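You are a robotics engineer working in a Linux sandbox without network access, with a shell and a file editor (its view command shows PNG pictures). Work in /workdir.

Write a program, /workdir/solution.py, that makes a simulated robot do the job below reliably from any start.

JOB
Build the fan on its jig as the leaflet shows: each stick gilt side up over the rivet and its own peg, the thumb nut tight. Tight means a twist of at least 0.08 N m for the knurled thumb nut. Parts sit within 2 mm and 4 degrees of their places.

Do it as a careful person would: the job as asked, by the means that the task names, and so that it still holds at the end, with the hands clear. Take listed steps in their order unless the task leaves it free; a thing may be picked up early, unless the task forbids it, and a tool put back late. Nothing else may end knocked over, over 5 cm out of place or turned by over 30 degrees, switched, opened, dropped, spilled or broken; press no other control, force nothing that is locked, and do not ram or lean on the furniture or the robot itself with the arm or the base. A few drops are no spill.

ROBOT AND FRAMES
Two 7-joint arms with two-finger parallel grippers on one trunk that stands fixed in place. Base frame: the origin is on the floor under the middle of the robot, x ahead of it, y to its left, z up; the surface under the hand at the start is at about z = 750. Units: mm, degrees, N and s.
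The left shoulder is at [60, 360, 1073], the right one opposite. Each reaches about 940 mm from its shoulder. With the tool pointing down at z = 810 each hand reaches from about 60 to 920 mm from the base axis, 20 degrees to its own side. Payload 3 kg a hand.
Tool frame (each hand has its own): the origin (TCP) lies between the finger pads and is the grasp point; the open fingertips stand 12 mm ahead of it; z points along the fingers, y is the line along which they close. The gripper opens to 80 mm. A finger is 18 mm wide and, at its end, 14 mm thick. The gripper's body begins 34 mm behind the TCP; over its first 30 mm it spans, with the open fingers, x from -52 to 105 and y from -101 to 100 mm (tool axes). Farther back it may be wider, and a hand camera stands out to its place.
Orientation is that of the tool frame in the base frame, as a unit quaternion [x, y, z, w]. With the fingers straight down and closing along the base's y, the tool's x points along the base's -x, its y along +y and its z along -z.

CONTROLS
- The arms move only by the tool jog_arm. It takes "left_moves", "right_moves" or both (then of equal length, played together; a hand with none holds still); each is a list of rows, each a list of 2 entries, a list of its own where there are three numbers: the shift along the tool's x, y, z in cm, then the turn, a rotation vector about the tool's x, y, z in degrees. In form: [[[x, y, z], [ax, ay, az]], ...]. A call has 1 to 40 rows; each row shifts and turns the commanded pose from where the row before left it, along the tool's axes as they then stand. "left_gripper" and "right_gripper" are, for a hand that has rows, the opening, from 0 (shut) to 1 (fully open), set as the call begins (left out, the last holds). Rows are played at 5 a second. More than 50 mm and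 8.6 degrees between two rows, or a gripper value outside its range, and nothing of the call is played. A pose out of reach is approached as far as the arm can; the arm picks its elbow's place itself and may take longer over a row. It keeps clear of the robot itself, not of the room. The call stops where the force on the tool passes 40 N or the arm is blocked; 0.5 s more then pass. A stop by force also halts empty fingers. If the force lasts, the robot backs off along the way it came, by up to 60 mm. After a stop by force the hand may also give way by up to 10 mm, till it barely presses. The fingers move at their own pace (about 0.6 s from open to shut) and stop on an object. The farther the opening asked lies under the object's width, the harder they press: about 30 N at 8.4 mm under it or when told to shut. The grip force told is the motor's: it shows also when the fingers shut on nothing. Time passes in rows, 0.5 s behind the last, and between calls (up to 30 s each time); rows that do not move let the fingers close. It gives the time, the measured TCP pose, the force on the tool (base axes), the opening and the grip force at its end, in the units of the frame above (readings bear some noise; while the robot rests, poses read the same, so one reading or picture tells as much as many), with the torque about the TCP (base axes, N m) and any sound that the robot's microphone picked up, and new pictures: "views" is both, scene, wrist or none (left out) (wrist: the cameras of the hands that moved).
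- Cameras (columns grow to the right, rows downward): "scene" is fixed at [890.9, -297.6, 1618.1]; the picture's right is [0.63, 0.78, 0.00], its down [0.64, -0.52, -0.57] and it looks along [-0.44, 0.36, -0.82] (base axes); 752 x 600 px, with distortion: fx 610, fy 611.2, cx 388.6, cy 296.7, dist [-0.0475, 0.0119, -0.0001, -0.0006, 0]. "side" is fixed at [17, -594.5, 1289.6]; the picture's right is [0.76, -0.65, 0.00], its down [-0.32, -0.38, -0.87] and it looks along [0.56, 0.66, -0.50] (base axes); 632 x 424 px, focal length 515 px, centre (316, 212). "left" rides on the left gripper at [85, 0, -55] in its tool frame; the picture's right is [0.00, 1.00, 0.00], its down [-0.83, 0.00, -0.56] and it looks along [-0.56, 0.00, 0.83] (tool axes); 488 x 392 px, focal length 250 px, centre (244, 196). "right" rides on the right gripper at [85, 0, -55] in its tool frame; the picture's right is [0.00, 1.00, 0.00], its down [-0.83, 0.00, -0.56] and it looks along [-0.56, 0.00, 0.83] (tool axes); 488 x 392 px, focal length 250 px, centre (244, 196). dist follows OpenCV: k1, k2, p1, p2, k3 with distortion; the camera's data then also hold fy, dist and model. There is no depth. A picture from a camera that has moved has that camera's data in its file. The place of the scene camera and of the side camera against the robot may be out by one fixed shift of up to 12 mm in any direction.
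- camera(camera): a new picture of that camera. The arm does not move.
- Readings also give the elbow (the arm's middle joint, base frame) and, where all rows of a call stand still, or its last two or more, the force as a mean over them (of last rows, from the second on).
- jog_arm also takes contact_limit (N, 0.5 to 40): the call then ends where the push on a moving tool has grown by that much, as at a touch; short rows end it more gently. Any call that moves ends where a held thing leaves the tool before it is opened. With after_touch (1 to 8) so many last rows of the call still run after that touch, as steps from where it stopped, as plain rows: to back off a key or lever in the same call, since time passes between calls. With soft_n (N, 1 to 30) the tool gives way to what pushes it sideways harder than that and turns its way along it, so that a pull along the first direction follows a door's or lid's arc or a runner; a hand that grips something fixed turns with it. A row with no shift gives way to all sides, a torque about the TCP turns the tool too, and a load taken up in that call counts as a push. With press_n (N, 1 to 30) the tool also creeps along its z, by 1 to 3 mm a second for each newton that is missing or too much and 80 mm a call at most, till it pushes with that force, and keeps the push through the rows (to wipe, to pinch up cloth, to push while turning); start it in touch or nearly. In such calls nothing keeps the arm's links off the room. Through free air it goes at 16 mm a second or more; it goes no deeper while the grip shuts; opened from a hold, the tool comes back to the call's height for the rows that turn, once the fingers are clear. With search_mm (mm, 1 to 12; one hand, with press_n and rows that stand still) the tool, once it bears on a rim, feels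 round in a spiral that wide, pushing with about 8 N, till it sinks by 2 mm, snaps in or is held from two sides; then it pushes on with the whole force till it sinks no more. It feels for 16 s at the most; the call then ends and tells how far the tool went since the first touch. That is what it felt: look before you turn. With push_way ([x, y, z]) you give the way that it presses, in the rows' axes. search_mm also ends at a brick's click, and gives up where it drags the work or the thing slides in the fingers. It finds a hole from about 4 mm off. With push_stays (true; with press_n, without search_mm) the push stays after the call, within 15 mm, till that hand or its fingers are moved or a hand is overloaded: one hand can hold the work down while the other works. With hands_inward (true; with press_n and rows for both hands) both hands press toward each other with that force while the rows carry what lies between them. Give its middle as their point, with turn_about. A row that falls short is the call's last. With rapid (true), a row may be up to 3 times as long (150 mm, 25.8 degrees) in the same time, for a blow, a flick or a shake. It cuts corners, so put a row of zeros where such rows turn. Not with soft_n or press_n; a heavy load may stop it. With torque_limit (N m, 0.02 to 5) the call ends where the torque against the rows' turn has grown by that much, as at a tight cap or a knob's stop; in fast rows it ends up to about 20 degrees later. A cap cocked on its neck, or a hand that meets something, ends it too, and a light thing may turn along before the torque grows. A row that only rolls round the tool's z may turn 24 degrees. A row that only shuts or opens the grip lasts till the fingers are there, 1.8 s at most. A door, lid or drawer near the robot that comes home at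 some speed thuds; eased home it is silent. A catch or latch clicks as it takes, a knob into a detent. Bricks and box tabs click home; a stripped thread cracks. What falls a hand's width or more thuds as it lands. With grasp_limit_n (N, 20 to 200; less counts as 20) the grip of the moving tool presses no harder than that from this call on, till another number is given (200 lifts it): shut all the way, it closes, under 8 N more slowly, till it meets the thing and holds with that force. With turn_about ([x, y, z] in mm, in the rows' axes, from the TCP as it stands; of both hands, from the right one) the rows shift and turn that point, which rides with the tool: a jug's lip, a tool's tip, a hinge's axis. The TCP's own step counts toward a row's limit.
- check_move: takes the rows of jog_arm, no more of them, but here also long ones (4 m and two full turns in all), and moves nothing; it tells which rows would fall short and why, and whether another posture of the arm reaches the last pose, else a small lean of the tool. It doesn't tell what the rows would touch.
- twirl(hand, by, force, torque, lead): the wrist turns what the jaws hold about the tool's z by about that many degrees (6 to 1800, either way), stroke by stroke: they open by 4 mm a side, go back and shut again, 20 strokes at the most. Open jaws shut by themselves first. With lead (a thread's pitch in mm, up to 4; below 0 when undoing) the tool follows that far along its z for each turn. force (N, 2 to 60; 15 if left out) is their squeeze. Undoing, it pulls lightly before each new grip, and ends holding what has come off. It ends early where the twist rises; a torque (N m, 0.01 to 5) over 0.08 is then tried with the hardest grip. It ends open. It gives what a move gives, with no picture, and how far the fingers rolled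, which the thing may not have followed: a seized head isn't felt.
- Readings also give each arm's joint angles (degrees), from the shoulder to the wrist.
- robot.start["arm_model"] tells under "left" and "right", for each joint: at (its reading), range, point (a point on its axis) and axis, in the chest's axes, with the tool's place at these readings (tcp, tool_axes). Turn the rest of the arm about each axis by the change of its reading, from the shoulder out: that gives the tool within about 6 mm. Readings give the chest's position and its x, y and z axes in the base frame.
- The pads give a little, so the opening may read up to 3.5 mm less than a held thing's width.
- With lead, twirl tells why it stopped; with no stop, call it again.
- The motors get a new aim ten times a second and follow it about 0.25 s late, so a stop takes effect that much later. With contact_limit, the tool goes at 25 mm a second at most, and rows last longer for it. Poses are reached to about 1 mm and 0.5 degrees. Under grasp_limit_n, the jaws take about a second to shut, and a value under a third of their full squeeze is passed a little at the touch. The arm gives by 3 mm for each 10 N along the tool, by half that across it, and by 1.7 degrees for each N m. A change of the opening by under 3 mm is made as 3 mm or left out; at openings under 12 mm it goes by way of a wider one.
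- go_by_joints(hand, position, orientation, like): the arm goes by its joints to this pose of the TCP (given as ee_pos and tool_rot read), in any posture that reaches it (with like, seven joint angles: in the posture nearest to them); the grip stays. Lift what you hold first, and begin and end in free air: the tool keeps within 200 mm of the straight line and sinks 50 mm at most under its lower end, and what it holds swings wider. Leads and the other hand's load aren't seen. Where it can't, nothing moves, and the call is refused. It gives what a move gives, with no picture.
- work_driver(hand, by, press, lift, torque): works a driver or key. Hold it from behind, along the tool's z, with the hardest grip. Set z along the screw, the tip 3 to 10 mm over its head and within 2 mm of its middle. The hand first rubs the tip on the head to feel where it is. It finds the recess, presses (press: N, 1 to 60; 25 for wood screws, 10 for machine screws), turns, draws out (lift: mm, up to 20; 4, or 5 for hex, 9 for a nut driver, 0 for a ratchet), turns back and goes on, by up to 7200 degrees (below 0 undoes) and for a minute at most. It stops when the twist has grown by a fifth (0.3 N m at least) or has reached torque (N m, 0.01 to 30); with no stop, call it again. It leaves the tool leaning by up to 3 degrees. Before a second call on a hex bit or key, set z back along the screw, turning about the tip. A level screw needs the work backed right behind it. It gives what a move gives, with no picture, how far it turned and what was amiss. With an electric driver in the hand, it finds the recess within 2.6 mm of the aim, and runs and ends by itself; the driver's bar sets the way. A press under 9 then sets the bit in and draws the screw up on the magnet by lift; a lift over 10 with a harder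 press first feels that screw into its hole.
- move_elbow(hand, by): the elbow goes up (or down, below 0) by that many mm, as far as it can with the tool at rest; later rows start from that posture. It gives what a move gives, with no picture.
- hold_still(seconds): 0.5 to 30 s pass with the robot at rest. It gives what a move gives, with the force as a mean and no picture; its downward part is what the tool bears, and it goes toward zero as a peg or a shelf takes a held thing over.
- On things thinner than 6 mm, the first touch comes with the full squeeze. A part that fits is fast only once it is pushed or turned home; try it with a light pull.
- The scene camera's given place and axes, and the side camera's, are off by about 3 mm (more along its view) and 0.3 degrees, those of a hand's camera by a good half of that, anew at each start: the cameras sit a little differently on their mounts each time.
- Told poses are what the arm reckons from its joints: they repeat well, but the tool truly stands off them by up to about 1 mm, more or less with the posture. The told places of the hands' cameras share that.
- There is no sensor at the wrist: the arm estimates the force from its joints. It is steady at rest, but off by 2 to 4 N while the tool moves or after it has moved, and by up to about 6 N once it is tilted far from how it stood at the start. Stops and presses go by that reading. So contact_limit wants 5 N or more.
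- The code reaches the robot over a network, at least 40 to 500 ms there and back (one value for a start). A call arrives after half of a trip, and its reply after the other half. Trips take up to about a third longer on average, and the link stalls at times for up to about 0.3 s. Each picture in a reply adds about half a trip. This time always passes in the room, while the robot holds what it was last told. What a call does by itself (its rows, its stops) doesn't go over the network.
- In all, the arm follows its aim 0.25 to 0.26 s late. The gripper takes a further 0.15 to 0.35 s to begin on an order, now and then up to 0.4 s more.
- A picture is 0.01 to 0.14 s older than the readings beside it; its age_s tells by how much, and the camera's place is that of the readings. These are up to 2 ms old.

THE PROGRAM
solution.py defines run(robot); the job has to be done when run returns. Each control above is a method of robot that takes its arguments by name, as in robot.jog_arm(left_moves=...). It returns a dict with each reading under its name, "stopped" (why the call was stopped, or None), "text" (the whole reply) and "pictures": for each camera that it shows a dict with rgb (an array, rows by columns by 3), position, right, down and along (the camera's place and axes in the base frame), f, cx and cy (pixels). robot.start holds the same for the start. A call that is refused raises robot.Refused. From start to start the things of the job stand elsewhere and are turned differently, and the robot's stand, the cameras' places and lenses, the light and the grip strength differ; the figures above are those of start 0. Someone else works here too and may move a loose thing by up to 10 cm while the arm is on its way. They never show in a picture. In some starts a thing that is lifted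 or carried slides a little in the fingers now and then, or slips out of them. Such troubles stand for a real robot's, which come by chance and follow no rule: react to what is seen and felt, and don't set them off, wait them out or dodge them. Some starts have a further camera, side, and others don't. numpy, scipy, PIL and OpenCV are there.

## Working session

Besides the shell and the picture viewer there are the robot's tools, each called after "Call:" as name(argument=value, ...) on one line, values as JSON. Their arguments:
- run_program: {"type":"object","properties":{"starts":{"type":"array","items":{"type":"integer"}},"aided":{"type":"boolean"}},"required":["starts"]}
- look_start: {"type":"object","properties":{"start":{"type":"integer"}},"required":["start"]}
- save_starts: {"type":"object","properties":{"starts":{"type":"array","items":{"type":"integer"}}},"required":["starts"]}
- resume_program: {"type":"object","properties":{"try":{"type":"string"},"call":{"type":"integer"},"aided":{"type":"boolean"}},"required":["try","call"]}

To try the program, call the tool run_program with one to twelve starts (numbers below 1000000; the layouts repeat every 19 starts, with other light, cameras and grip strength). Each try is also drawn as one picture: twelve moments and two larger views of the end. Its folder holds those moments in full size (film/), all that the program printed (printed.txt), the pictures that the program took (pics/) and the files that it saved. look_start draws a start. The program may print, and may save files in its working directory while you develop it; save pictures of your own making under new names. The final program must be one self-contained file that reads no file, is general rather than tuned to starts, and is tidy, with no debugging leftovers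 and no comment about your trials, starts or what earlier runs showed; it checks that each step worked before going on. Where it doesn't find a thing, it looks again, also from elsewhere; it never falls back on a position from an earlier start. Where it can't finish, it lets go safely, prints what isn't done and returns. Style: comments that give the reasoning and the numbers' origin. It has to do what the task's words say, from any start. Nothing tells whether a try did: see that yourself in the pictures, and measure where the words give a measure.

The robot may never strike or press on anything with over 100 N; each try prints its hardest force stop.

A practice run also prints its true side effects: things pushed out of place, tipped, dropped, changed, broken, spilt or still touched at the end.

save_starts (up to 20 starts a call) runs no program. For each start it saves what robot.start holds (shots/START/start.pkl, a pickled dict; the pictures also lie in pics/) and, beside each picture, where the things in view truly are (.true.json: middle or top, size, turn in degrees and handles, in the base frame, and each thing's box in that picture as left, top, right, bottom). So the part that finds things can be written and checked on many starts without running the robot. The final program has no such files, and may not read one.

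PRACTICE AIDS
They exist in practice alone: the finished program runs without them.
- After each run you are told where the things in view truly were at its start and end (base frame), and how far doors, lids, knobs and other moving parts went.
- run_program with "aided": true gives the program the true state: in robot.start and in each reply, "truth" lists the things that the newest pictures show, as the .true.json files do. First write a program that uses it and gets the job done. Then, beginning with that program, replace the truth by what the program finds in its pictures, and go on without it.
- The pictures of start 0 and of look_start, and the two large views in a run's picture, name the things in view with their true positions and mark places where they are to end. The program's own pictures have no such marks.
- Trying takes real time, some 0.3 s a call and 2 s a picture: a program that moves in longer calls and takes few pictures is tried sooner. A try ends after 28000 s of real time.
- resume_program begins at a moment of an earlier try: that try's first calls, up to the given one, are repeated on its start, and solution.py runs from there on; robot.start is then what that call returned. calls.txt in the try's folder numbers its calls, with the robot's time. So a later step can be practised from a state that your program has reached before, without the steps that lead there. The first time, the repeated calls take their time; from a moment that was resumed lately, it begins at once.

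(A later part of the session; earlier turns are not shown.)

```bash
cd /workdir; cat src/35_search.py src/40_hand.py src/45_room.py
```

```text
# ----------------------------------------------------------------------------------------------
# Finding things whose place is not known
# ----------------------------------------------------------------------------------------------

def edge_field(views, z, cell):
    """A map of the edges at height z, each cell from the view that is most nearly above it.

    A cell holds a complex number: its size says how clear the edge is (0 to 1), and its angle is
    twice the edge's, so that it doesn't matter which side is the brighter. Also gives the map's corner.
    """
    places = np.array([view.camera.pos for view in views])
    reach = 1.1 * (places[:, 2:] - z)
    low, high = (places[:, :2] - reach).min(axis=0), (places[:, :2] + reach).max(axis=0)
    x, y = np.meshgrid(np.arange(low[0], high[0], cell), np.arange(low[1], high[1], cell), indexing="ij")
    points = np.dstack([x, y, np.full_like(x, z)])
    field, nearest = np.zeros(x.shape, np.complex64), np.full(x.shape, np.inf)
    for view in views:
        pixels = view.project(points)
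        blur = 0.5 * cell * view.focal / (view.camera.pos[2] - z)
        light = np.log(sample(cv2.GaussianBlur(view.rgb, (0, 0), blur), pixels) + 15)
        slope = cv2.Sobel(light, -1, 0, 1) / 8 + 1j * cv2.Sobel(light, -1, 1, 0) / 8
        edge = np.sum(slope ** 2, axis=2)
        shown = cv2.erode(view.shows(pixels).astype(np.uint8), np.ones((5, 5))) > 0
        distance = np.where(shown, np.hypot(x - view.camera.pos[0], y - view.camera.pos[1]), np.inf)
        better = distance < nearest
        # Grain and the wood's figure change the light by under 4 % a cell.
        field[better] = (edge / (np.abs(edge) + 0.06 ** 2))[better]
        nearest[better] = distance[better]
    return field, low


def find_flat(views, edges, z, cell, count, yaws=(-180.0, 180.0)):
    """The level poses at which a flat shape best matches the edges at height z, best first."""
    field, corner = edge_field(views, z, cell)
    middle = edges[:, :2].mean(axis=0)
    points, directions = edges[:, :2] - middle, np.arctan2(edges[:, 7], edges[:, 6])
    radius = np.linalg.norm(points, axis=1).max()
    pad, (rows, columns), bins = math.ceil(radius / cell), field.shape, 16
    padded = np.pad(field, pad)
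    agreement = [(padded * np.exp(-2j * math.pi * k / bins)).real.astype(np.float32) for k in range(bins)]
    best, best_yaw = np.zeros(field.shape, np.float32), np.zeros(field.shape, np.float32)
    for yaw in np.arange(*yaws, math.degrees(2 * cell / radius)):
        steps = pad + np.rint(points @ turn(z=yaw)[:2, :2].T / cell).astype(int)
        kinds = np.rint((directions + math.radians(yaw)) * bins / math.pi).astype(int) % bins
        score = np.zeros_like(best)
        for (i, j), kind in zip(steps, kinds):
            score += agreement[kind][i:i + rows, j:j + columns]
        best_yaw[score > best] = yaw
        np.maximum(best, score, out=best)
    poses = []
    for _ in range(count):
        i, j = np.unravel_index(np.argmax(best), best.shape)
        place = (*(corner + cell * np.array([i, j])), z - np.median(edges[:, 2]))
        poses.append(level(place, best_yaw[i, j]) @ Pose((*-middle, 0)))
        cv2.circle(best, (int(j), int(i)), round(14 / cell), 0, -1)
    return poses


def showing(views, pose, outline, share=0.5):
    """The views that have at least this share of a thing's outline in them."""
    points = pose.apply(outline(1000 * UP)[:, :3])
    return [view for view in views if view.shows(view.project(points)).mean() >= share]


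def find_board(views):
    """The board's long side faces the robot, give or take."""
    guess = find_flat(views, board_outline(1e5 * UP), TABLE_Z + BOARD_THICKNESS, 4.0, 1, (-30, 30))[0]
    board, share = fit_outline(board_outline, guess, views, (6, 6, 0.2, 0.02, 0.02, 2), (8, 5, 3, 2))
    return board if share > 0.45 else None


def find_jig(views, board, sticks=()):
    """The jig on the board, with these sticks (poses in its frame) on it."""
    def outline(eye):
        return jig_outline(eye, sticks)

    plate = uncovered(np.vstack([polygon_edge(PLATE, PLATE_TOP, 12),
                                 polygon_edge(square(SEAT_OUTER - 1), PLATE_TOP, 7)]), 1e5 * UP, sticks)
    fits = [fit_outline(outline, guess, showing(views, guess, outline, 0.3), (4, 4, 1, 0.05, 0.05, 2))
            for guess in find_flat(views, plate, board.pos[2] + PLATE_TOP, 3.0, 3)]
    jig, share = max(fits, key=lambda fit: fit[1])
    return jig if share > 0.55 else None


BLADE_POINTS = np.array([(x, side * (np.interp(x, *STICK_SIDE.T) - 3.5), 0)
                         for x in range(90, 171, 8) for side in (1, -1)])


def stick_colour(stick, views):
    """The blade's colour, and the share of its rim that has that colour."""
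    pixels = [view.project(stick.apply(BLADE_POINTS)) for view in views]
    tints = np.vstack([np.empty((0, 2))] + [sample(view.tint, at)[view.shows(at)]
                                            for view, at in zip(views, pixels)])
    shares = {colour: np.sum(np.linalg.norm(tints - tint, axis=1) < 0.04 + 0.3 * np.hypot(*tint))
              / max(len(tints), 1) for colour, tint in TINTS.items()}
    return max(shares.items(), key=lambda item: item[1])


def find_sticks(views, board):
    """Colour and pose of each stick that lies open to view, the surest first."""
    edges = np.vstack([polygon_edge(STICK_CORNERS, 0, 6, trim=0.0), STICK_GILT[::4]])
    found, sticks = [], []
    for guess in find_flat(views, edges, board.pos[2] + RAIL_TOP + STICK_THICKNESS, 2.0, 24):
        seen = showing(views, guess, stick_outline, 0.6)
        stick, share = fit_outline(stick_outline, guess, seen, (4, 4, 6, 2, 2, 2), (5, 3, 2, 1.5))
        colour, filled = stick_colour(stick, seen)
        if share > 0.55 and filled > 0.6:
            found.append((share + filled, colour, stick))
    for _, colour, stick in sorted(found, key=lambda item: -item[0]):
        same = [other for name, other in sticks if name == colour]
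        if len(same) < ORDER.count(colour) and not any(
                within_stick(other.inverse().apply(stick.apply((140, 0, 0)))) for other in same):
            sticks.append((colour, stick))
    return sticks


def covered(view, bodies):
    """Mask of what these convex bodies (arrays of corners) cover in a picture."""
    mask = np.zeros_like(view.free)
    for body in bodies:
        pixels = np.rint(8 * np.clip(view.project(body), -1e4, 1e4)).astype(np.int32)
        cv2.fillPoly(mask, [cv2.convexHull(pixels)], 1, shift=3)
    return mask


def centroid(mask):
    moments = cv2.moments(mask)
    return np.array([moments["m10"], moments["m01"]]) / max(moments["m00"], 1)


def brass_patches(view, known):
    """Place and mask of each patch in a picture that has the colour of brass and a small part's size.

    `known` are bodies that are yellow too, and are left out.
    """
    red, blue = view.tint[..., 0], view.tint[..., 1]
    # Brass gives about 0.4 here, the kit's wood 0.1 at most.
    mask = (-blue - red > 0.2) & (red > -0.1) & (view.free > 0)
    mask &= cv2.dilate(covered(view, known), np.ones((3, 3))) == 0
    mask = cv2.morphologyEx(mask.astype(np.uint8), cv2.MORPH_CLOSE, np.ones((3, 3)))
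    patches = []
    for contour in cv2.findContours(mask, cv2.RETR_EXTERNAL, cv2.CHAIN_APPROX_NONE)[0]:
        patch = cv2.drawContours(np.zeros_like(mask), [contour], -1, 1, -1)
        place = view.on_plane(centroid(patch), TABLE_Z + 15)
        depth = (place - view.camera.pos) @ view.camera.rot[:, 2]
        if depth > 0 and 80 < patch.sum() * (depth / view.focal) ** 2 < 900:
            patches.append((place, patch))
    return patches


def recognise(view, patch, ground):
    """Which small part a brass patch shows and how it lies: (part, pose), or None.

    `ground(point)` is the height of what a thing lies on there.
    """
    pixel = centroid(patch)
    floors = {round(ground(view.on_plane(pixel, TABLE_Z + height))) for height in (7, 16, 28)}
    guesses = []
    for part, floor in itertools.product((RIVET, NUT), floors):
        for rot in part.rests:
            corners = np.vstack(part.bodies) @ rot.T
            middle = (corners.min(axis=0) + corners.max(axis=0)) / 2
            z = floor + middle[2] - corners[:, 2].min()
            pose = Pose(view.on_plane(pixel, z) - middle, rot)
            shape = covered(view, [pose.apply(body) for body in part.bodies])
            pose = pose.shifted(view.on_plane(pixel, z) - view.on_plane(centroid(shape), z))
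            shape = covered(view, [pose.apply(body) for body in part.bodies]) & view.free
            guesses.append((np.sum(shape & patch) / np.sum(shape | patch), part, pose))
    fits = []
    for overlap, part, guess in sorted(guesses, key=lambda item: -item[0])[:10]:
        pose, share = fit_resting(part, guess, view)
        fits.append((share + overlap, part, pose))
    score, part, pose = max(fits, key=lambda item: item[0])
    log('  recognise',[(round(s,2),p.name,round(q.tilt)) for s,p,q in sorted(fits,key=lambda i:-i[0])[:5]])
    return (part, pose) if score > 1.25 else None


def fit_resting(part, guess, view):
    """Fits a small part that lies on something: it is free to slide and turn, but hardly to tip."""
    upright = Pose(guess.apply(part.middle))
    inner = upright.inverse() @ guess
    pose, share = fit_outline(lambda eye: placed(part.outline(inner.inverse().apply(eye)), inner),
                              upright, [view], (3, 3, 0.4, 1, 1, 8), (5, 3, 2, 1.5))
    return pose @ inner, share


# ----------------------------------------------------------------------------------------------
# Moving a hand
# ----------------------------------------------------------------------------------------------

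FULL_OPENING = 80.0
FINGERTIP = 12.0           # ahead of the TCP
WRIST_MIDDLE = -45.0       # of the last joint's range, -209 to 119 degrees
ROW_MM, ROW_DEGREES = 45.0, 8.0  # just inside what a row may take


def row(shift=(0, 0, 0), spin=(0, 0, 0)):
    return [[float(mm) / 10 for mm in shift], [float(degrees) for degrees in spin]]


STILL = row()


class Trouble(Exception):
    """A step went wrong in a way that a fresh look and another go may mend."""


class Hand:
    def __init__(self, robot, side):
        self.robot, self.side = robot, side
        self.sign = 1 if side == "left" else -1
        self.shoulder = np.array([60.0, 360.0 * self.sign, 1073.0])
        self.mount = CAMERA_PLACE
        self.load = None  # what the hand holds, and its pose in the tool frame
        self.note(robot.start)

    def note(self, reply):
        self.reply = reply
        self.pose = Pose(reply[f"{self.side}_ee_pos"],
                         Rotation.from_quat(reply[f"{self.side}_tool_rot"]).as_matrix())
        self.opening = reply[f"{self.side}_width"]
        self.force = np.array(reply[f"{self.side}_force"])
        self.joints = reply[f"{self.side}_joint angles"]
        self.stopped = reply.get("stopped")

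    def jog(self, rows, opening=None, **options):
        if opening is not None:
            options[f"{self.side}_gripper"] = float(np.clip(opening / FULL_OPENING, 0, 1))
        for first in range(0, len(rows), 40):
            self.note(self.robot.jog_arm(**{f"{self.side}_moves": rows[first:first + 40],
                                            "views": "none", **options}))
            if self.stopped:
                break

    def strain(self, pose):
        """How far (degrees) the last joint would stand from the middle of its range at a pose."""
        return abs(self.sign * (self.wound(pose) - bearing(pose.pos - self.shoulder)) - WRIST_MIDDLE)

    def look(self):
        """A picture taken at rest."""
        self.jog([STILL] * 2, views="wrist")
        return View(self.reply["pictures"][self.side], self.pose.pos, self.mount, self.opening)

    def set_opening(self, opening, **options):
        self.jog([STILL] * 6, opening, **options)

    def check_grip(self):
        if self.opening < 2.0:
            self.load = None
            raise Trouble(f"the {self.side} hand has lost what it held")

    def release(self, opening):
        self.set_opening(opening)
        self.load = None
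        self.move(self.pose.raised(40), step=15)

    def wound(self, pose, wrist=WRIST_MIDDLE):
        """The pose's heading, with whole turns added so that the last joint comes nearest `wrist`.

        That joint reads the heading against the arm's own bearing.
        """
        middle = bearing(pose.pos - self.shoulder) + self.sign * wrist
        return middle + wrap(heading_and_swing(pose.rot)[0] - middle)

    def rows(self, goals, step=ROW_MM, unwind=None):
        """Rows along straight legs through the goals.

        The hand turns the shorter way. Only on the leg numbered `unwind` does it go the way round
        that leaves the last joint the most room at the last goal.
        """
        rows, here = [], self.pose
        heading = self.wound(here, self.joints[6])
        for leg, goal in enumerate(goals):
            start, swing = here, heading_and_swing(here.rot)[1]
            to_heading, to_swing = heading_and_swing(goal.rot)
            near = self.wound(goals[-1]) if leg == unwind else heading
            to_heading = near + wrap(to_heading - near)
            angle = abs(to_heading - heading) + np.linalg.norm(to_swing - swing)
            count = max(1, math.ceil(max(start.gap(goal)[0] / step,
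                                         angle / ROW_DEGREES / max(step / ROW_MM, 1))))
            for share in np.arange(1, count + 1) / count:
                there = Pose(start.pos + share * (goal.pos - start.pos),
                             turn(z=heading + share * (to_heading - heading))
                             @ turn(*(swing + share * (to_swing - swing))) @ DOWN)
                change, here = here.inverse() @ there, there
                rows.append(row(change.pos, rotation_vector(change.rot)))
            heading = to_heading
        return rows

    def reaches(self, goals, unwind=None):
        reply = self.robot.check_move(**{f"{self.side}_moves": self.rows(goals, 4 * ROW_MM, unwind)})
        if 'short' in reply['text']: log('    check',reply['text'][:300])
        return f"{self.side} hand would fall short" not in reply

    def move(self, *goals, step=ROW_MM, unwind=None, **options):
        self.jog(self.rows(goals, step, unwind) + [STILL] * 2, **options)

    def nudge(self, shift, spin=(0, 0, 0)):
        """A small move in the tool's axes, true to a tenth of a millimetre across the fingers.

        The arm's aim moves in steps of 1 mm and 0.5 degrees and saves up any remainder, so only whole
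        steps are asked for. Steps out and back, with the hand rolled in between, make the fractions.
        """
        whole, roll, none = np.round(shift), 8.0, np.zeros(3)
        out = np.round(np.cross(shift - whole, UP) / math.sin(math.radians(roll)))
        rows = [row(none, spin), row(whole - out)]
        if out.any():
            rows += [row(none, roll * UP), row(out), row(none, -roll * UP)]
        self.jog(rows + [STILL] * 2)

    def settle(self, goal, point=(0, 0, 0), rounds=2):
        """Takes out what is left to a goal near by, for a point that is given in the tool frame.

        Each landing scatters by 0.2 mm about the aim, so the n-th reading counts for one n-th.
        """
        for count in range(1, rounds + 1):
            change = self.pose.inverse() @ goal
            spin = np.round(2 * rotation_vector(change.rot) / count) / 2
            shift = (change.apply(point) - point) / count + point - turn(*spin) @ point
            if np.any(np.abs(shift) > (0.1, 0.1, 0.5)) or spin.any():
                self.nudge(shift, spin)

    def advance(self, depth, limit=7.0, **options):
        """Goes along the fingers, slowly, and stops at a touch. Tells whether there was one."""
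        depth = round(depth)
        self.jog([row((0, 0, 2))] * (depth // 2) + [row((0, 0, depth % 2)), STILL], contact_limit=limit,
                 **options)
        return self.stopped is not None

    def lower(self, depth, limit=7.0, step=2.0, **options):
        """Goes straight down, slowly, and stops at a touch. Tells whether there was one."""
        self.jog(self.rows([self.pose.raised(-depth)], step) + [STILL], contact_limit=limit, **options)
        return self.stopped is not None


# ----------------------------------------------------------------------------------------------
# What lies where, and how much room that leaves a hand
# ----------------------------------------------------------------------------------------------

# Heights are known to a millimetre, places to several, so room overhead counts four times.
HEADROOM = 4.0

# The lower corners and edges of the gripper's body, the block behind it, the camera and the wrist.
HAND_BODY = np.array([(x, y, z) for x in (-22, 22) for y in range(-104, 105, 26) for z in (-32, -66, -110)]
                     + [(-54, y, z) for y in (-20, 0, 20) for z in (-43, -85)]
                     + [(x, y, z) for x, z in ((60, -50), (100, -48), (115, -69)) for y in (-17, 17)]
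                     + list(lathe(((46, -110), (46, -170)), 8)), float)


def finger_points(opening):
    """The fingertips, over the whole of their way from this opening to a small part."""
    return np.array([(x, side * y, z) for x in (-9, 0, 9) for side in (1, -1) for z in (FINGERTIP, -5)
                     for y in np.linspace(8, opening / 2 + 14, 4)])


def block(pose, corners, top):
    """An upright convex block as planes; the largest of their values at a point is its distance."""
    corners = pose.apply(np.column_stack([corners, np.zeros(len(corners))]))[:, :2]
    normals = unit(np.roll(corners, -1, axis=0) - corners)[:, ::-1] * [1, -1]
    sides = np.column_stack([normals, np.zeros(len(corners)), -np.sum(normals * corners, axis=1)])
    return np.vstack([sides, [0, 0, HEADROOM, -HEADROOM * top]])


def wall(point, normal):
    return np.append(normal, -np.dot(point, normal))[None]


def distance_to(blocks, points):
    return np.min([np.max(points @ planes[:, :3].T + planes[:, 3], axis=-1) for planes in blocks], axis=0)


STICK_PIECES = (np.array([(-12, -8), (NECK, -8), (NECK, 8), (-12, 8)]),
                np.array([(NECK, -7), (152, -23), (175, -13), (175, 13), (152, 23), (NECK, 7)]))


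class Room:
    def __init__(self, board, jig):
        self.board, self.jig = board, jig
        self.sticks = []  # colour and pose of the loose sticks
        self.laid = []    # poses, in the jig's frame, of the sticks that are on it
        self.smalls = {}  # poses of the rivet and the nut, by name, while they lie loose

    @property
    def felt(self):
        return self.board.pos[2]

    def stick_poses(self):
        return [pose for _, pose in self.sticks] + [self.jig @ place for place in self.laid]

    def floors(self):
        """What a small part can lie on."""
        blocks = [np.array([[0, 0, HEADROOM, -HEADROOM * (self.felt - BOARD_THICKNESS)]]),
                  block(self.board, square(1.0) * BOARD_HALF, self.felt),
                  block(self.jig, PLATE, self.jig.pos[2] + PLATE_TOP)]
        blocks += [block(self.board, rail, self.felt + RAIL_TOP) for rail in RAILS]
        return blocks + [block(pose, piece, pose.apply([(x, y, 0) for x, y in piece])[:, 2].max())
                         for pose in self.stick_poses() for piece in STICK_PIECES]

    def ground(self, point):
        return max(-planes[-1, 3] / HEADROOM for planes in self.floors()
                   if np.all(planes[:-1, :2] @ point[:2] + planes[:-1, 3] < 0))

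    def obstacles(self, wanted=None):
        """All that a hand has to keep clear of, but for the small part that is `wanted`."""
        blocks = self.floors()
        blocks.append(block(self.jig, square(SEAT_OUTER), self.jig.pos[2] + SEAT_FLOOR + RIVET_LENGTH))
        for shoulder in map(peg_shoulder, range(len(ORDER))):
            blocks.append(block(self.jig, square(PEG_RADIUS) + shoulder[:2],
                                self.jig.pos[2] + shoulder[2] + PIN_HEIGHT))
        for part in (RIVET, NUT):
            if part is not wanted and part.name in self.smalls:
                corners = self.smalls[part.name].apply(np.vstack(part.bodies))
                low, high = corners.min(axis=0), corners.max(axis=0)
                blocks.append(block(Pose((low + high) / 2), square(0.5) * (high - low)[:2], high[2]))
        # The leaflet leans back behind the board, and furniture may stand close to its ends.
        blocks.append(wall(self.board.apply((BOARD_HALF[0] + 20, 0, -BOARD_THICKNESS)),
                           self.board.rot @ turn(y=27) @ (-1, 0, 0)))
        return blocks + [wall(self.board.apply((0, side * (BOARD_HALF[1] + 25), 0)),
                              self.board.rot @ (0, -side, 0)) for side in (1, -1)]

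    def clearance(self, tools, opening, wanted=None):
        """The least room, in mm, that each of these tool poses leaves.

        The fingers always come close to what they pick from, so the body's room counts on from there.
        """
        blocks = self.obstacles(wanted)
        fingers, body = (distance_to(blocks, np.array([tool.apply(points) for tool in tools])).min(axis=1)
                         for points in (finger_points(opening), HAND_BODY))
        return np.where(fingers < 4, np.minimum(fingers, body), np.minimum(body, 20))

    def yellow_things(self, rivet_in):
        """Bodies that could be taken for a brass part: the pegs, the seat and the sticks' blades."""
        bodies = [self.jig.apply(lathe(((9, PLATE_TOP - shoulder[2]), (9, 0), (4, PIN_HEIGHT + 2)), 8) + shoulder)
                  for shoulder in map(peg_shoulder, range(len(ORDER)))]
        bodies.append(self.jig.apply([(x, y, z) for x, y in square(SEAT_OUTER + 2) for z in (PLATE_TOP, SEAT_TOP)]))
        if rivet_in:
            bodies.append(self.jig.apply(lathe(((6, SEAT_FLOOR), (6, SEAT_FLOOR + RIVET_LENGTH + 3)), 8)))
        colours = [colour for colour, _ in self.sticks] + list(ORDER)
        for colour, pose in zip(colours, self.stick_poses()):
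            margin = 1.15 if colour == "yellow" else 0.0
            blade = [(152 + 1.1 * (x - 152), margin * y, 0) for x, y in STICK_PIECES[1]]
            bodies.append(pose.apply(blade + [(x, y, 0) for x, _, half in DIAMONDS for y in (-half, half)]))
        return bodies

    def on_table(self, point):
        """Whether a point lies on the board or on the strip of table around it."""
        return np.all(np.abs(self.board.inverse().apply(point)[:2]) < BOARD_HALF + (55, 40))

    def turning_room(self, pose):
        """The nearest pose at which a hand with a stick in it can turn right round."""
        local = self.board.inverse().apply(pose.pos)
        local[:2] = np.clip(local[:2], (-110, -280), (60, 280))
        return Pose(self.board.apply(local), pose.rot)
```

```bash
cd /workdir; cat src/50_job.py; cat dev/draw.py dev/mont.py
```

```text
# ----------------------------------------------------------------------------------------------
# The job
# ----------------------------------------------------------------------------------------------

# From here the hand cameras, looking straight down, cover the table within the arms' reach.
SURVEY = {"right": ((620, -220), (420, -220)), "left": ((620, 420), (620, 100), (420, 100), (420, 420))}
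SURVEY_HEIGHT = 1090.0
LOOK_HEIGHT = 48.0  # of the TCP over its grasp, for the last look at a part
SMALL_OPENING, STICK_OPENING = 32.0, 34.0
# Leans at which the block behind the gripper, and the camera, come within 5 mm of the table.
STEEPEST = (-50.0, 31.0)
# The tool in a stick's frame. The fingertips stand out 1.7 mm under it, less than a stick's thickness.
STICK_GRIP = Pose((44, 0, FINGERTIP - STICK_THICKNESS - 1.7), DOWN)
LEDGE = 24.2  # height over the rivet's foot at which the thread ends on the thicker, plain shank
THREAD_PITCH, TIGHTENING = 0.8, 0.25  # mm, N m
# Offsets at which a fit with half a millimetre of play is tried.
SEARCH = ((0, 0), (-0.5, 0), (0.5, 0), (0, 0.5), (0, -0.5), (-0.9, 0), (0.9, 0))


def overhead(x, y, z):
    """The tool pose that has the camera at this place, looking straight down."""
    rot = facing(0, -CAMERA_LEAN)
    return Pose((x, y, z) - rot @ CAMERA_PLACE, rot)


def fingertip_depth(rot):
    """How far the fingertips' lowest corner lies under the TCP."""
    return -(finger_points(0) @ rot[2]).min()


class Builder:
    def __init__(self, robot):
        self.robot = robot
        self.hands = [Hand(robot, "left"), Hand(robot, "right")]
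        self.room = None
        self.rivet_in, self.count, self.nut_tight = False, 0, False  # count: sticks laid

    # -- getting about ---------------------------------------------------------------------------

    def route(self, hand, goal, hang=FINGERTIP):
        """Up, across and down to a goal, turning where there is room; leg 2 is the turn.

        `hang` is how far the load hangs under the TCP. It is carried low, so that a fall is short.
        """
        height = self.room.felt + SEAT_FLOOR + RIVET_LENGTH + 10 + hang
        start, end = (pose.raised(max(0.0, height - pose.pos[2])) for pose in (hand.pose, goal))
        turning = abs(hand.wound(goal) - hand.wound(hand.pose, hand.joints[6])) > 10 or start.gap(end)[1] > 10
        if turning or abs(start.pos[2] - end.pos[2]) > 60:
            return [start, self.room.turning_room(start), self.room.turning_room(end), end, goal]
        return [start, start, end, end, goal]

    def travel(self, hand, goal, hang=FINGERTIP, **options):
        hand.move(*self.route(hand, goal, hang), unwind=2, **options)
        if hand.stopped or hand.pose.gap(goal)[0] > 5 or hand.pose.gap(goal)[1] > 3:
            raise Trouble(f"the {hand.side} hand did not get there: {hand.stopped}")

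    def park(self, hand):
        place = self.room.board.apply((0, hand.sign * (BOARD_HALF[1] + 10), 0))
        goal = Pose((420, place[1], 1050), facing(0))
        if hand.pose.gap(goal)[0] > 20:
            hand.move(*self.route(hand, goal), unwind=2)

    def by_nearness(self, point):
        """The hands in the order of their distance from a point, each with the other out of its way."""
        for hand in sorted(self.hands, key=lambda hand: np.linalg.norm(hand.shoulder - point)):
            self.park(next(other for other in self.hands if other is not hand))
            yield hand

    def choose(self, point, tools, merits, hands=None, hang=FINGERTIP):
        """The hand, and the number of the best of these tool poses that it reaches."""
        for hand in hands or self.by_nearness(point):
            strain = np.array([hand.strain(tool) for tool in tools])
            order = np.argsort(strain / 100 + np.maximum(strain - 135, 0) / 3 - merits)
            for index in order[merits[order] > 1][:8]:
                if hand.reaches(self.route(hand, tools[index], hang), unwind=2):
                    return hand, index
        raise Trouble("no hand can get there")

    # -- looking round ---------------------------------------------------------------------------

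    def survey(self, shift=(0, 0)):
        """Finds everything afresh from above, then has a close look at each small brass thing."""
        views = []
        for hand in reversed(self.hands):
            own = []
            for place in SURVEY[hand.side]:
                hand.move(overhead(*np.add(place, shift), SURVEY_HEIGHT), unwind=0, opening=FULL_OPENING)
                own.append(hand.look())
            if hand.mount is CAMERA_PLACE:
                hand.mount = camera_mount(own)
            for view in own:
                view.camera.pos = view.tool.apply(hand.mount)
            views += own
        laid = [stick_place(index) for index in range(self.count)]
        board = find_board(views)
        jig = board and find_jig(views, board, laid)
        if not jig:
            raise Trouble("the board or the jig is not to be seen")
        self.room = room = Room(board, jig)
        room.laid = laid
        room.sticks = [(colour, pose) for colour, pose in find_sticks(views, board)
                       if not any(name == colour and pose.gap(jig @ place)[0] < 10
                                  for name, place in zip(ORDER, laid))]
        spots = []
        for view in views:
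            for place, _ in brass_patches(view, room.yellow_things(self.rivet_in)):
                if room.on_table(place) and all(np.linalg.norm(place - spot) > 20 for spot in spots):
                    spots.append(place)
        log('SURVEY',P(board),P(jig),[c for c,_ in room.sticks],spots,[h.mount for h in self.hands])
        for spot in spots:
            if len(room.smalls) < 2 - self.rivet_in and all(np.linalg.norm(pose.pos - spot) > 25
                                                           for pose in room.smalls.values()):
                self.inspect(spot)

    def inspect(self, spot):
        """Looks at a place from close by and notes the small parts that lie there."""
        room = self.room
        point = (*spot[:2], room.ground(spot) + NUT.grip_height + LOOK_HEIGHT)
        tools = [Pose(point - 25 * np.sin(np.radians(lean)) * turn(z=heading)[:, 0], facing(heading, lean))
                 for heading in range(0, 360, 15) for lean in (0, 20)]
        hand, index = self.choose(spot, tools, room.clearance(tools, SMALL_OPENING) - np.tile((0, 5), 24))
        self.travel(hand, tools[index], opening=SMALL_OPENING)
        view = hand.look()
        for place, patch in brass_patches(view, room.yellow_things(self.rivet_in)):
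            if room.on_table(place) and np.linalg.norm(place - spot) < 30:
                found = recognise(view, patch, room.ground)
                if found:
                    room.smalls[found[0].name] = found[1]
                    log('FOUND',found[0].name,P(found[1])); tlog(found[0].name)

    def check_jig(self, view, held=None):
        """Takes the jig's place from a close view, which a held stick may partly hide."""
        room = self.room
        cover = [room.jig.inverse() @ view.tool @ held] if held else []
        jig, share = fit_outline(lambda eye: jig_outline(eye, room.laid, cover), room.jig, [view],
                                 (3, 3, 1.0, 0.1, 0.1, 1))
        log('  jig',P(jig),round(share,2))
        if share < 0.5:
            raise Trouble("the jig is not where it was")
        room.jig = level(jig.pos, jig.yaw)

    def check_rivet(self, views):
        """The pose of the rivet in its seat, where it has half a millimetre of play."""
        foot = max(HEAD_HEIGHT, stick_place(self.count).pos[2] - SEAT_FLOOR - STICK_THICKNESS) + 0.5
        seat = self.room.jig.raised(SEAT_FLOOR)
        rivet, share = fit_outline(lambda eye: shank_outline(eye, foot), seat, views,
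                                   (0.7, 0.7, 0.05, 0.05, 0.05, 0.05), (3, 2, 1.5))
        log('  rivet',(seat.inverse()@rivet).pos,round(share,2))
        if share < 0.4:
            raise Trouble("the rivet does not stand in its seat")
        return rivet

    # -- the rivet and the nut -------------------------------------------------------------------

    def grasp_at(self, part, pose, rot, offset=0.0):
        """The tool pose that holds a small part low down, `offset` along the pads from their middle."""
        floor = pose.apply(np.vstack(part.bodies))[:, 2].min()
        if pose.tilt < 30:
            point, height = pose.apply((0, 0, part.grip_height)), part.grip_height - FINGERTIP
        else:
            point, height = pose.apply(part.middle) - 3 * rot[:, 2], 1.5
        return Pose((*(point + offset * rot[:, 0])[:2], floor + height + fingertip_depth(rot)), rot)

    def pick_small(self, part, grasps, merits):
        """Takes a small part by the best of these grasps. Returns the hand and the part's pose in it."""
        room, pose = self.room, self.room.smalls[part.name]
        clearance = room.clearance(grasps, SMALL_OPENING, part)
        hand, index = self.choose(pose.pos, grasps, np.where(clearance > 1.5, clearance + merits, 0))
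        log('PICK',part.name,hand.side,P(grasps[index]),heading_and_swing(grasps[index].rot),clearance[index])
        self.travel(hand, grasps[index].raised(LOOK_HEIGHT), opening=SMALL_OPENING)
        seen, share = fit_resting(part, pose, hand.look())
        log('  seen',P(seen),round(share,2)); tlog(part.name)
        if share < 0.5:
            raise Trouble(f"the {part.name} is not where it was")
        grasp = grasps[index].shifted((seen.apply(part.middle) - pose.apply(part.middle)) * (1, 1, 0))
        hand.move(grasp.raised(16))
        hand.settle(grasp.raised(16), rounds=1)
        hand.lower(hand.pose.pos[2] - grasp.pos[2])
        if hand.pose.pos[2] > grasp.pos[2] + 4:
            raise Trouble(f"the fingers met something beside the {part.name}")
        hand.set_opening(0)
        held = hand.pose.inverse() @ seen
        held.pos[1] -= held.apply(part.middle)[1]  # the pads have centred it
        del room.smalls[part.name]
        hand.load = part, held
        hand.move(hand.pose.raised(15), step=8)
        hand.check_grip()
        return hand, held

    def put_small(self, hand, lean):
        """Sets the small part in a hand down on open felt, with the hand at this lean.

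        The place leaves room to take the part again at the steepest leans, along the way its axis lies.
        """
        room, (part, held) = self.room, hand.load
        across = 90 if abs(held.rot[1, 2]) > 0.7 else 0
        places = room.board.apply([(x, y, 0) for x in range(-150, 151, 25) for y in range(-200, 201, 25)])
        others = room.obstacles()[2:]
        places = places[distance_to(others, places) > 35]
        tools, room_left = [], []
        for heading in range(0, 360, 30):
            rot = facing(heading + across, lean)
            lowest = max(fingertip_depth(rot), -(held.apply(np.vstack(part.bodies)) @ rot[2]).min())
            offset = (rot @ held.apply(part.middle)) * (1, 1, 0) - (lowest + 0.5) * UP
            puts = [Pose(place - offset, rot) for place in places]
            steep = [[Pose(place + (2 + fingertip_depth(rot)) * UP, rot) for place in places]
                     for rot in (facing(heading, extreme) for extreme in STEEPEST)]
            tools += puts
            room_left.append(np.min([room.clearance(poses, SMALL_OPENING)
                                     for poses in ([put.raised(1.5) for put in puts], *steep)], axis=0))
        ways = np.array([tool.gap(hand.pose)[0] for tool in tools])
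        _, index = self.choose(None, tools, np.concatenate(room_left) - ways / 200, [hand], RIVET_LENGTH)
        log('PUT',part.name,P(tools[index]),heading_and_swing(tools[index].rot),np.concatenate(room_left)[index])
        self.travel(hand, tools[index].raised(12), RIVET_LENGTH)
        hand.check_grip()
        hand.lower(12)
        spot = (hand.pose @ held).apply(part.middle)
        hand.release(SMALL_OPENING)
        return spot

    def fetch_small(self, part):
        """Takes a small part upright, with the fingers straight down and on its axis.

        One that lies on its side or upside down is first turned up, a quarter turn at a time, by
        taking it at one steepest lean and setting it down at the other. One that is hemmed in is first
        moved to open felt.
        """
        for _ in range(6):
            if part.name not in self.room.smalls:
                raise Trouble(f"the {part.name} is not to be seen")
            pose = self.room.smalls[part.name]
            axis, lying = pose.rot[:, 2], 30 < pose.tilt < 150
            if lying:
                skews = [(side + skew, -abs(skew) / 4) for side in (0, 180) for skew in (-12, -6, 0, 6, 12)]
                headings = [(bearing(axis) + skew, merit) for skew, merit in skews]
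            else:
                headings = [(heading, 0) for heading in range(0, 360, 10)]
            options = []  # merit, orientation, offset
            for heading, merit in headings:
                options += [(merit - abs(offset) / 4, facing(heading, lean), offset)
                            for lean in (-20, 0, 20) for offset in (-4, 0, 4)]
                if pose.tilt < 30:
                    options.append((100, facing(heading), 0))
                for lean, other in (STEEPEST, STEEPEST[::-1]):
                    turned = facing(heading, other) @ facing(heading, lean).T @ axis
                    if angle_between(turned, UP) < pose.tilt - 60:
                        options.append((100 + merit, facing(heading, lean), 0))
            if lying and part is NUT:
                options += [(-2, facing(bearing(axis) + side), 0) for side in (90, -90)]
            grasps = [self.grasp_at(part, pose, rot, offset) for _, rot, offset in options]
            hand, held = self.pick_small(part, grasps, np.array([option[0] for option in options]))
            lean = -heading_and_swing(hand.pose.rot)[1][1]
            if pose.tilt < 30 and abs(lean) < 5 and abs(held.pos[0]) < 2.5:
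                return hand, held
            if not -30 < lean < 25:
                lean = STEEPEST[int(lean < 0)]
            self.inspect(self.put_small(hand, lean))
        raise Trouble(f"the {part.name} does not stand up")

    def check_small(self, hand, view):
        """Where the rivet or the nut sits in the fingers."""
        hand.check_grip()
        part, held = hand.load
        pose, share = fit_outline(part.outline, view.tool @ held, [view], (1.5, 1, 0.7, 0.5, 1, 4), (6, 4, 2, 1.5))
        log('  held',P(held),'->',P(view.tool.inverse()@pose),round(share,2))
        hand.load = part, view.tool.inverse() @ pose
        if share < 0.5 or pose.tilt > 5:
            raise Trouble(f"the {part.name} has slid in the fingers")
        return hand.load[1]

    def seat_rivet(self):
        hand, held = self.fetch_small(RIVET)

        def over_seat(quarter):
            seat = self.room.jig @ level((0, 0, SEAT_FLOOR), 90 * quarter)
            rot = facing(heading_and_swing(seat.rot @ held.rot.T)[0])
            return Pose(seat.pos - rot @ held.pos, rot)

        tools = [over_seat(quarter).raised(35) for quarter in range(4)]
        _, quarter = self.choose(None, tools, np.full(4, 10.0), [hand], RIVET_LENGTH)
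        for dither in SEARCH[:5]:
            self.travel(hand, over_seat(quarter).raised(35), RIVET_LENGTH)
            view = hand.look()
            held = self.check_small(hand, view)
            self.check_jig(view)
            goal = over_seat(quarter) @ Pose((*dither, 0))
            hand.move(goal.raised(7))
            hand.settle(goal.raised(7), held.pos)
            hand.advance(9)
            log('  seat',(goal.inverse()@hand.pose).pos,hand.stopped is not None)
            # On the seat's rim it would stand 3 mm higher; a touch backs the hand off by up to 1 mm.
            if hand.pose.pos[2] < goal.pos[2] + 2.0:
                break
        else:
            raise Trouble("the rivet does not go into its seat")
        rivet = hand.pose @ held
        hand.release(SMALL_OPENING)
        view = hand.look()
        self.check_jig(view)
        seat = self.room.jig @ level((0, 0, SEAT_FLOOR), 90 * quarter)
        rivet, share = fit_outline(lambda eye: shank_outline(eye, HEAD_HEIGHT), seat, [view], (1, 1, 1, 3, 3, 0.1))
        log('RIVET',P(seat.inverse()@rivet),round(share,2)); tlog('rivet')
        if share < 0.5 or rivet.tilt > 4:
            raise Trouble("the rivet does not stand in its seat")
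        self.rivet_in = True

    # -- the sticks ------------------------------------------------------------------------------

    def fetch_stick(self, colour):
        """Takes a stick of this colour by its shank. Returns the hand."""
        room = self.room
        place = room.jig @ stick_place(self.count)
        choice = [entry for entry in room.sticks if entry[0] == colour]
        if not choice:
            raise Trouble(f"no {colour} stick is to be seen")
        entry = min(choice, key=lambda entry: entry[1].gap(place)[1])
        stick = entry[1]
        stick = level(stick.apply(STICK_GRIP.pos), stick.yaw) @ Pose(-STICK_GRIP.pos) if stick.tilt < 3 else stick
        hand, _ = self.choose(stick.pos, [stick @ STICK_GRIP], np.array([10.0]))
        self.travel(hand, (stick @ STICK_GRIP).raised(LOOK_HEIGHT), opening=STICK_OPENING)
        view = hand.look()
        seen, share = fit_outline(stick_outline, stick, [view], (4, 4, 1.5, 0.5, 0.5, 2))
        log('STICK',colour,hand.side,P(seen),round(share,2))
        if share < 0.65 or stick_colour(seen, [view])[0] != colour:
            raise Trouble(f"the {colour} stick is not where it was")
        grasp = seen @ STICK_GRIP
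        if seen.tilt < 2:
            grasp.rot = facing(seen.yaw)
        hand.move(grasp.raised(12))
        hand.lower(hand.pose.pos[2] - grasp.pos[2], step=3)
        if hand.pose.pos[2] > grasp.pos[2] + 3:
            raise Trouble(f"the fingers met something beside the {colour} stick")
        hand.set_opening(0)
        room.sticks.remove(entry)
        hand.load = colour, hand.pose.inverse() @ seen
        hand.move(hand.pose.raised(10), step=5)
        hand.check_grip()
        return hand

    def check_stick(self, hand, view):
        """Where a stick sits in the fingers. It turns between the pads easily, so that is tried too."""
        hand.check_grip()
        colour, held = hand.load
        fits = []
        for pitch in (0, 4, -4, 9, -9):
            guess = view.tool @ held @ Pose(STICK_GRIP.pos * (1, 1, 0), turn(y=pitch)) @ Pose(-STICK_GRIP.pos * (1, 1, 0))
            fits.append(fit_outline(stick_outline, guess, [view], (2, 2, 2, 2, 2, 2)))
            if fits[-1][1] > 0.88:
                break
        pose, share = max(fits, key=lambda fit: fit[1])
        hand.load = colour, view.tool.inverse() @ pose
        log('  held',hand.load[1].pos,rotation_vector(DOWN@hand.load[1].rot),round(share,2))
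        if share < 0.65:
            raise Trouble(f"the {colour} stick has slid in the fingers")
        return hand.load[1]

    def lay_stick(self):
        room, index = self.room, self.count
        hand = self.fetch_stick(ORDER[index])
        held = hand.load[1]
        top = SEAT_FLOOR + RIVET_LENGTH

        def hover(ahead):
            place = room.jig @ level((0, 0, top + 10), stick_place(index).yaw)
            return place @ Pose((ahead, 0, 0)) @ held.inverse()

        self.travel(hand, hover(38))
        views = [hand.look()]
        held = self.check_stick(hand, views[0])
        hand.move(hover(14))
        views.append(hand.look())
        held = self.check_stick(hand, views[1])
        self.check_jig(views[1], held)
        for v in views: self.check_rivet([v])
        rivet = self.check_rivet(views)
        yaw = bearing(room.jig.apply(peg_shoulder(index)) - rivet.pos)
        seat = room.jig.pos[2] + stick_place(index).pos[2]
        ledge = rivet.pos[2] + LEDGE + STICK_THICKNESS
        correction = np.zeros(3)
        for attempt, dither in enumerate(SEARCH):
            if abs(rotation_vector(DOWN @ held.rot)[1]) > 14:
                raise Trouble("the stick has turned too far in the fingers")
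            target = level((*rivet.pos[:2], ledge), yaw)
            goal = target @ Pose(correction + (*dither, 0)) @ held.inverse()
            start = goal @ Pose((0, 0, -(RIVET_LENGTH - LEDGE + 3)))
            hand.move(start)
            hand.settle(start, held.pos)
            gap = max(0.0, FINGERTIP - held.apply((STICK_GRIP.pos[0], 0, -STICK_THICKNESS))[2]) + 0.3
            hand.advance((hand.pose @ held).pos[2] - max(ledge - 3.2, seat + gap), 6)
            view, before = hand.look(), held
            held = self.check_stick(hand, view)
            pitch = rotation_vector(before.rot.T @ held.rot)[1]
            now=view.tool@held; r2,s2=fit_outline(lambda e:shank_outline(e,now.pos[2]-rivet.pos[2]+.5),rivet,[view],(.7,.7,.05,.05,.05,.05),(3,2,1.5))
            log('TRIAL',index,attempt,view.n,'aimed',(target.inverse()@view.tool@before).pos,'now',(target.inverse()@now).pos,'rivet',(target.inverse()@r2).pos[:2],round(s2,2),'pitch',round(pitch,2),'yaw',round((target.inverse()@now).yaw,2))
            if abs(pitch) < 0.8:
                break
            hand.jog([row((0, 0, -4))] * 4)
        else:
            raise Trouble("the stick does not go over the rivet")
        depth = (hand.pose @ held).pos[2] - seat - gap
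        if depth > 0.5:
            hand.lower(depth, 6)
        hand.release(26)
        view = hand.look()
        place = room.jig @ stick_place(index)
        seen, share = fit_outline(stick_outline, place, [view], (2, 2, 2, 2, 2, 2))
        off = place.inverse() @ seen
        log('LAID',index,P(off),round(off.apply((135,0,0))[2],2),round(share,2)); tlog(ORDER[index])
        if share < 0.65 or np.linalg.norm(off.pos) > 2.0 or np.linalg.norm(off.apply((PEG_CIRCLE, 0, 0)) - (PEG_CIRCLE, 0, 0)) > 3.0:
            raise Trouble("the stick does not lie in its place")
        room.laid.append(stick_place(index))
        self.count += 1

    # -- the nut ---------------------------------------------------------------------------------

    def screw_nut(self):
        hand, held = self.fetch_small(NUT)
        room = self.room
        tip = room.jig.apply((0, 0, SEAT_FLOOR + RIVET_LENGTH))
        tools = [Pose(tip + (NUT.grip_height + 8) * UP, facing(heading)) for heading in range(0, 360, 30)]
        _, index = self.choose(None, tools, np.full(len(tools), 10.0), [hand], NUT.grip_height)
        views = []
        for ahead in (80, 50):
            self.travel(hand, tools[index] @ Pose((-ahead, 0, 0)), NUT.grip_height)
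            views.append(hand.look())
        held = self.check_small(hand, views[1])
        self.check_jig(views[1])
        rivet = self.check_rivet(views)
        rot = tools[index].rot
        goal = Pose(rivet.apply((0, 0, RIVET_LENGTH)) - rot @ held.pos, rot)
        hand.move(goal.raised(3))
        hand.settle(goal.raised(3), held.pos)
        hand.advance(8, 6)
        log('NUT on',(goal.inverse()@hand.pose).pos,hand.stopped is not None)
        hand.load = None
        for _ in range(6):
            hand.note(self.robot.twirl(hand=hand.side, by=720, lead=THREAD_PITCH, torque=TIGHTENING))
            log('  twirl',hand.reply.get('fingers rolled'),hand.stopped)
            if hand.stopped:
                break
            final = room.jig.apply((0, 0, stick_place(len(ORDER) - 1).pos[2] + NUT.grip_height + 1))
            hand.move(Pose(final, facing(heading_and_swing(hand.pose.rot)[0])), step=2)
        hand.release(SMALL_OPENING + 6)
        view = hand.look()
        place = room.jig.raised(stick_place(len(ORDER) - 1).pos[2])
        nut, share = fit_outline(nut_outline, place, [view], (0.5, 0.5, 4, 1, 1, 0.1))
        log('NUT',P(place.inverse()@nut),round(share,2)); tlog('nut')
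        self.nut_tight = True

    # -- the whole -------------------------------------------------------------------------------

    def build(self):
        self.survey()
        while not self.nut_tight:
            if not self.rivet_in:
                self.seat_rivet()
            elif self.count < len(ORDER):
                self.lay_stick()
            else:
                self.screw_nut()
        for hand in self.hands:
            self.park(hand)


def run(robot):
    Builder(robot).build()
def overlay(view,items,scale=2,crop=None):
    im=np.clip(view.rgb,0,255).astype(np.uint8)[...,::-1]
    im=cv2.resize(im,None,fx=scale,fy=scale,interpolation=cv2.INTER_CUBIC)
    for outline,pose,col in items:
        e=outline(pose.inverse().apply(view.camera.pos)) if callable(outline) else outline
        px=view.project(pose.apply(e[:,:3]))
        for p in (px+0.5)*scale-0.5:
            if np.all(np.abs(p)<1e4): cv2.circle(im,tuple(int(round(v*8)) for v in p),8,col,-1,cv2.LINE_AA,3)
    if crop: im=im[int(crop[1]*scale):int(crop[3]*scale),int(crop[0]*scale):int(crop[2]*scale)]
    return im
def tile(ims,cols,out='/tmp/m.png'):
    h=max(i.shape[0] for i in ims);w=max(i.shape[1] for i in ims)
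    ims=[cv2.copyMakeBorder(i,0,h-i.shape[0],0,w-i.shape[1],0) for i in ims]
    while len(ims)%cols: ims.append(np.zeros_like(ims[0]))
    cv2.imwrite(out,np.vstack([np.hstack(ims[i:i+cols]) for i in range(0,len(ims),cols)]))
def P(p): return f"({p.pos[0]:.2f},{p.pos[1]:.2f},{p.pos[2]:.2f}) yaw {p.yaw:.2f} tilt {p.tilt:.2f}"
import cv2,numpy as np,sys
def mont(files,cols,scale=1,out='/tmp/m.png',flip=False,crop=None):
    ims=[]
    for f in files:
        im=cv2.imread(f)
        if im is None: print('missing',f); continue
        if crop: im=im[crop[1]:crop[3],crop[0]:crop[2]]
        if flip: im=im[::-1,::-1]
        im=cv2.resize(im,None,fx=scale,fy=scale,interpolation=cv2.INTER_CUBIC)
        cv2.putText(im,f.split('/')[-1][:-4],(4,16),0,0.55,(0,255,255),1); ims.append(im)
    h=max(i.shape[0] for i in ims);w=max(i.shape[1] for i in ims)
    ims=[cv2.copyMakeBorder(i,0,h-i.shape[0],0,w-i.shape[1],0) for i in ims]
    while len(ims)%cols: ims.append(np.zeros_like(ims[0]))
    cv2.imwrite(out,np.vstack([np.hstack(ims[i:i+cols]) for i in range(0,len(ims),cols)]))
if __name__=='__main__':
    d=sys.argv[1];cols=int(sys.argv[2]);sc=float(sys.argv[3])
    mont([f'{d}/{n}.png' for n in sys.argv[4:]],cols,sc)
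```

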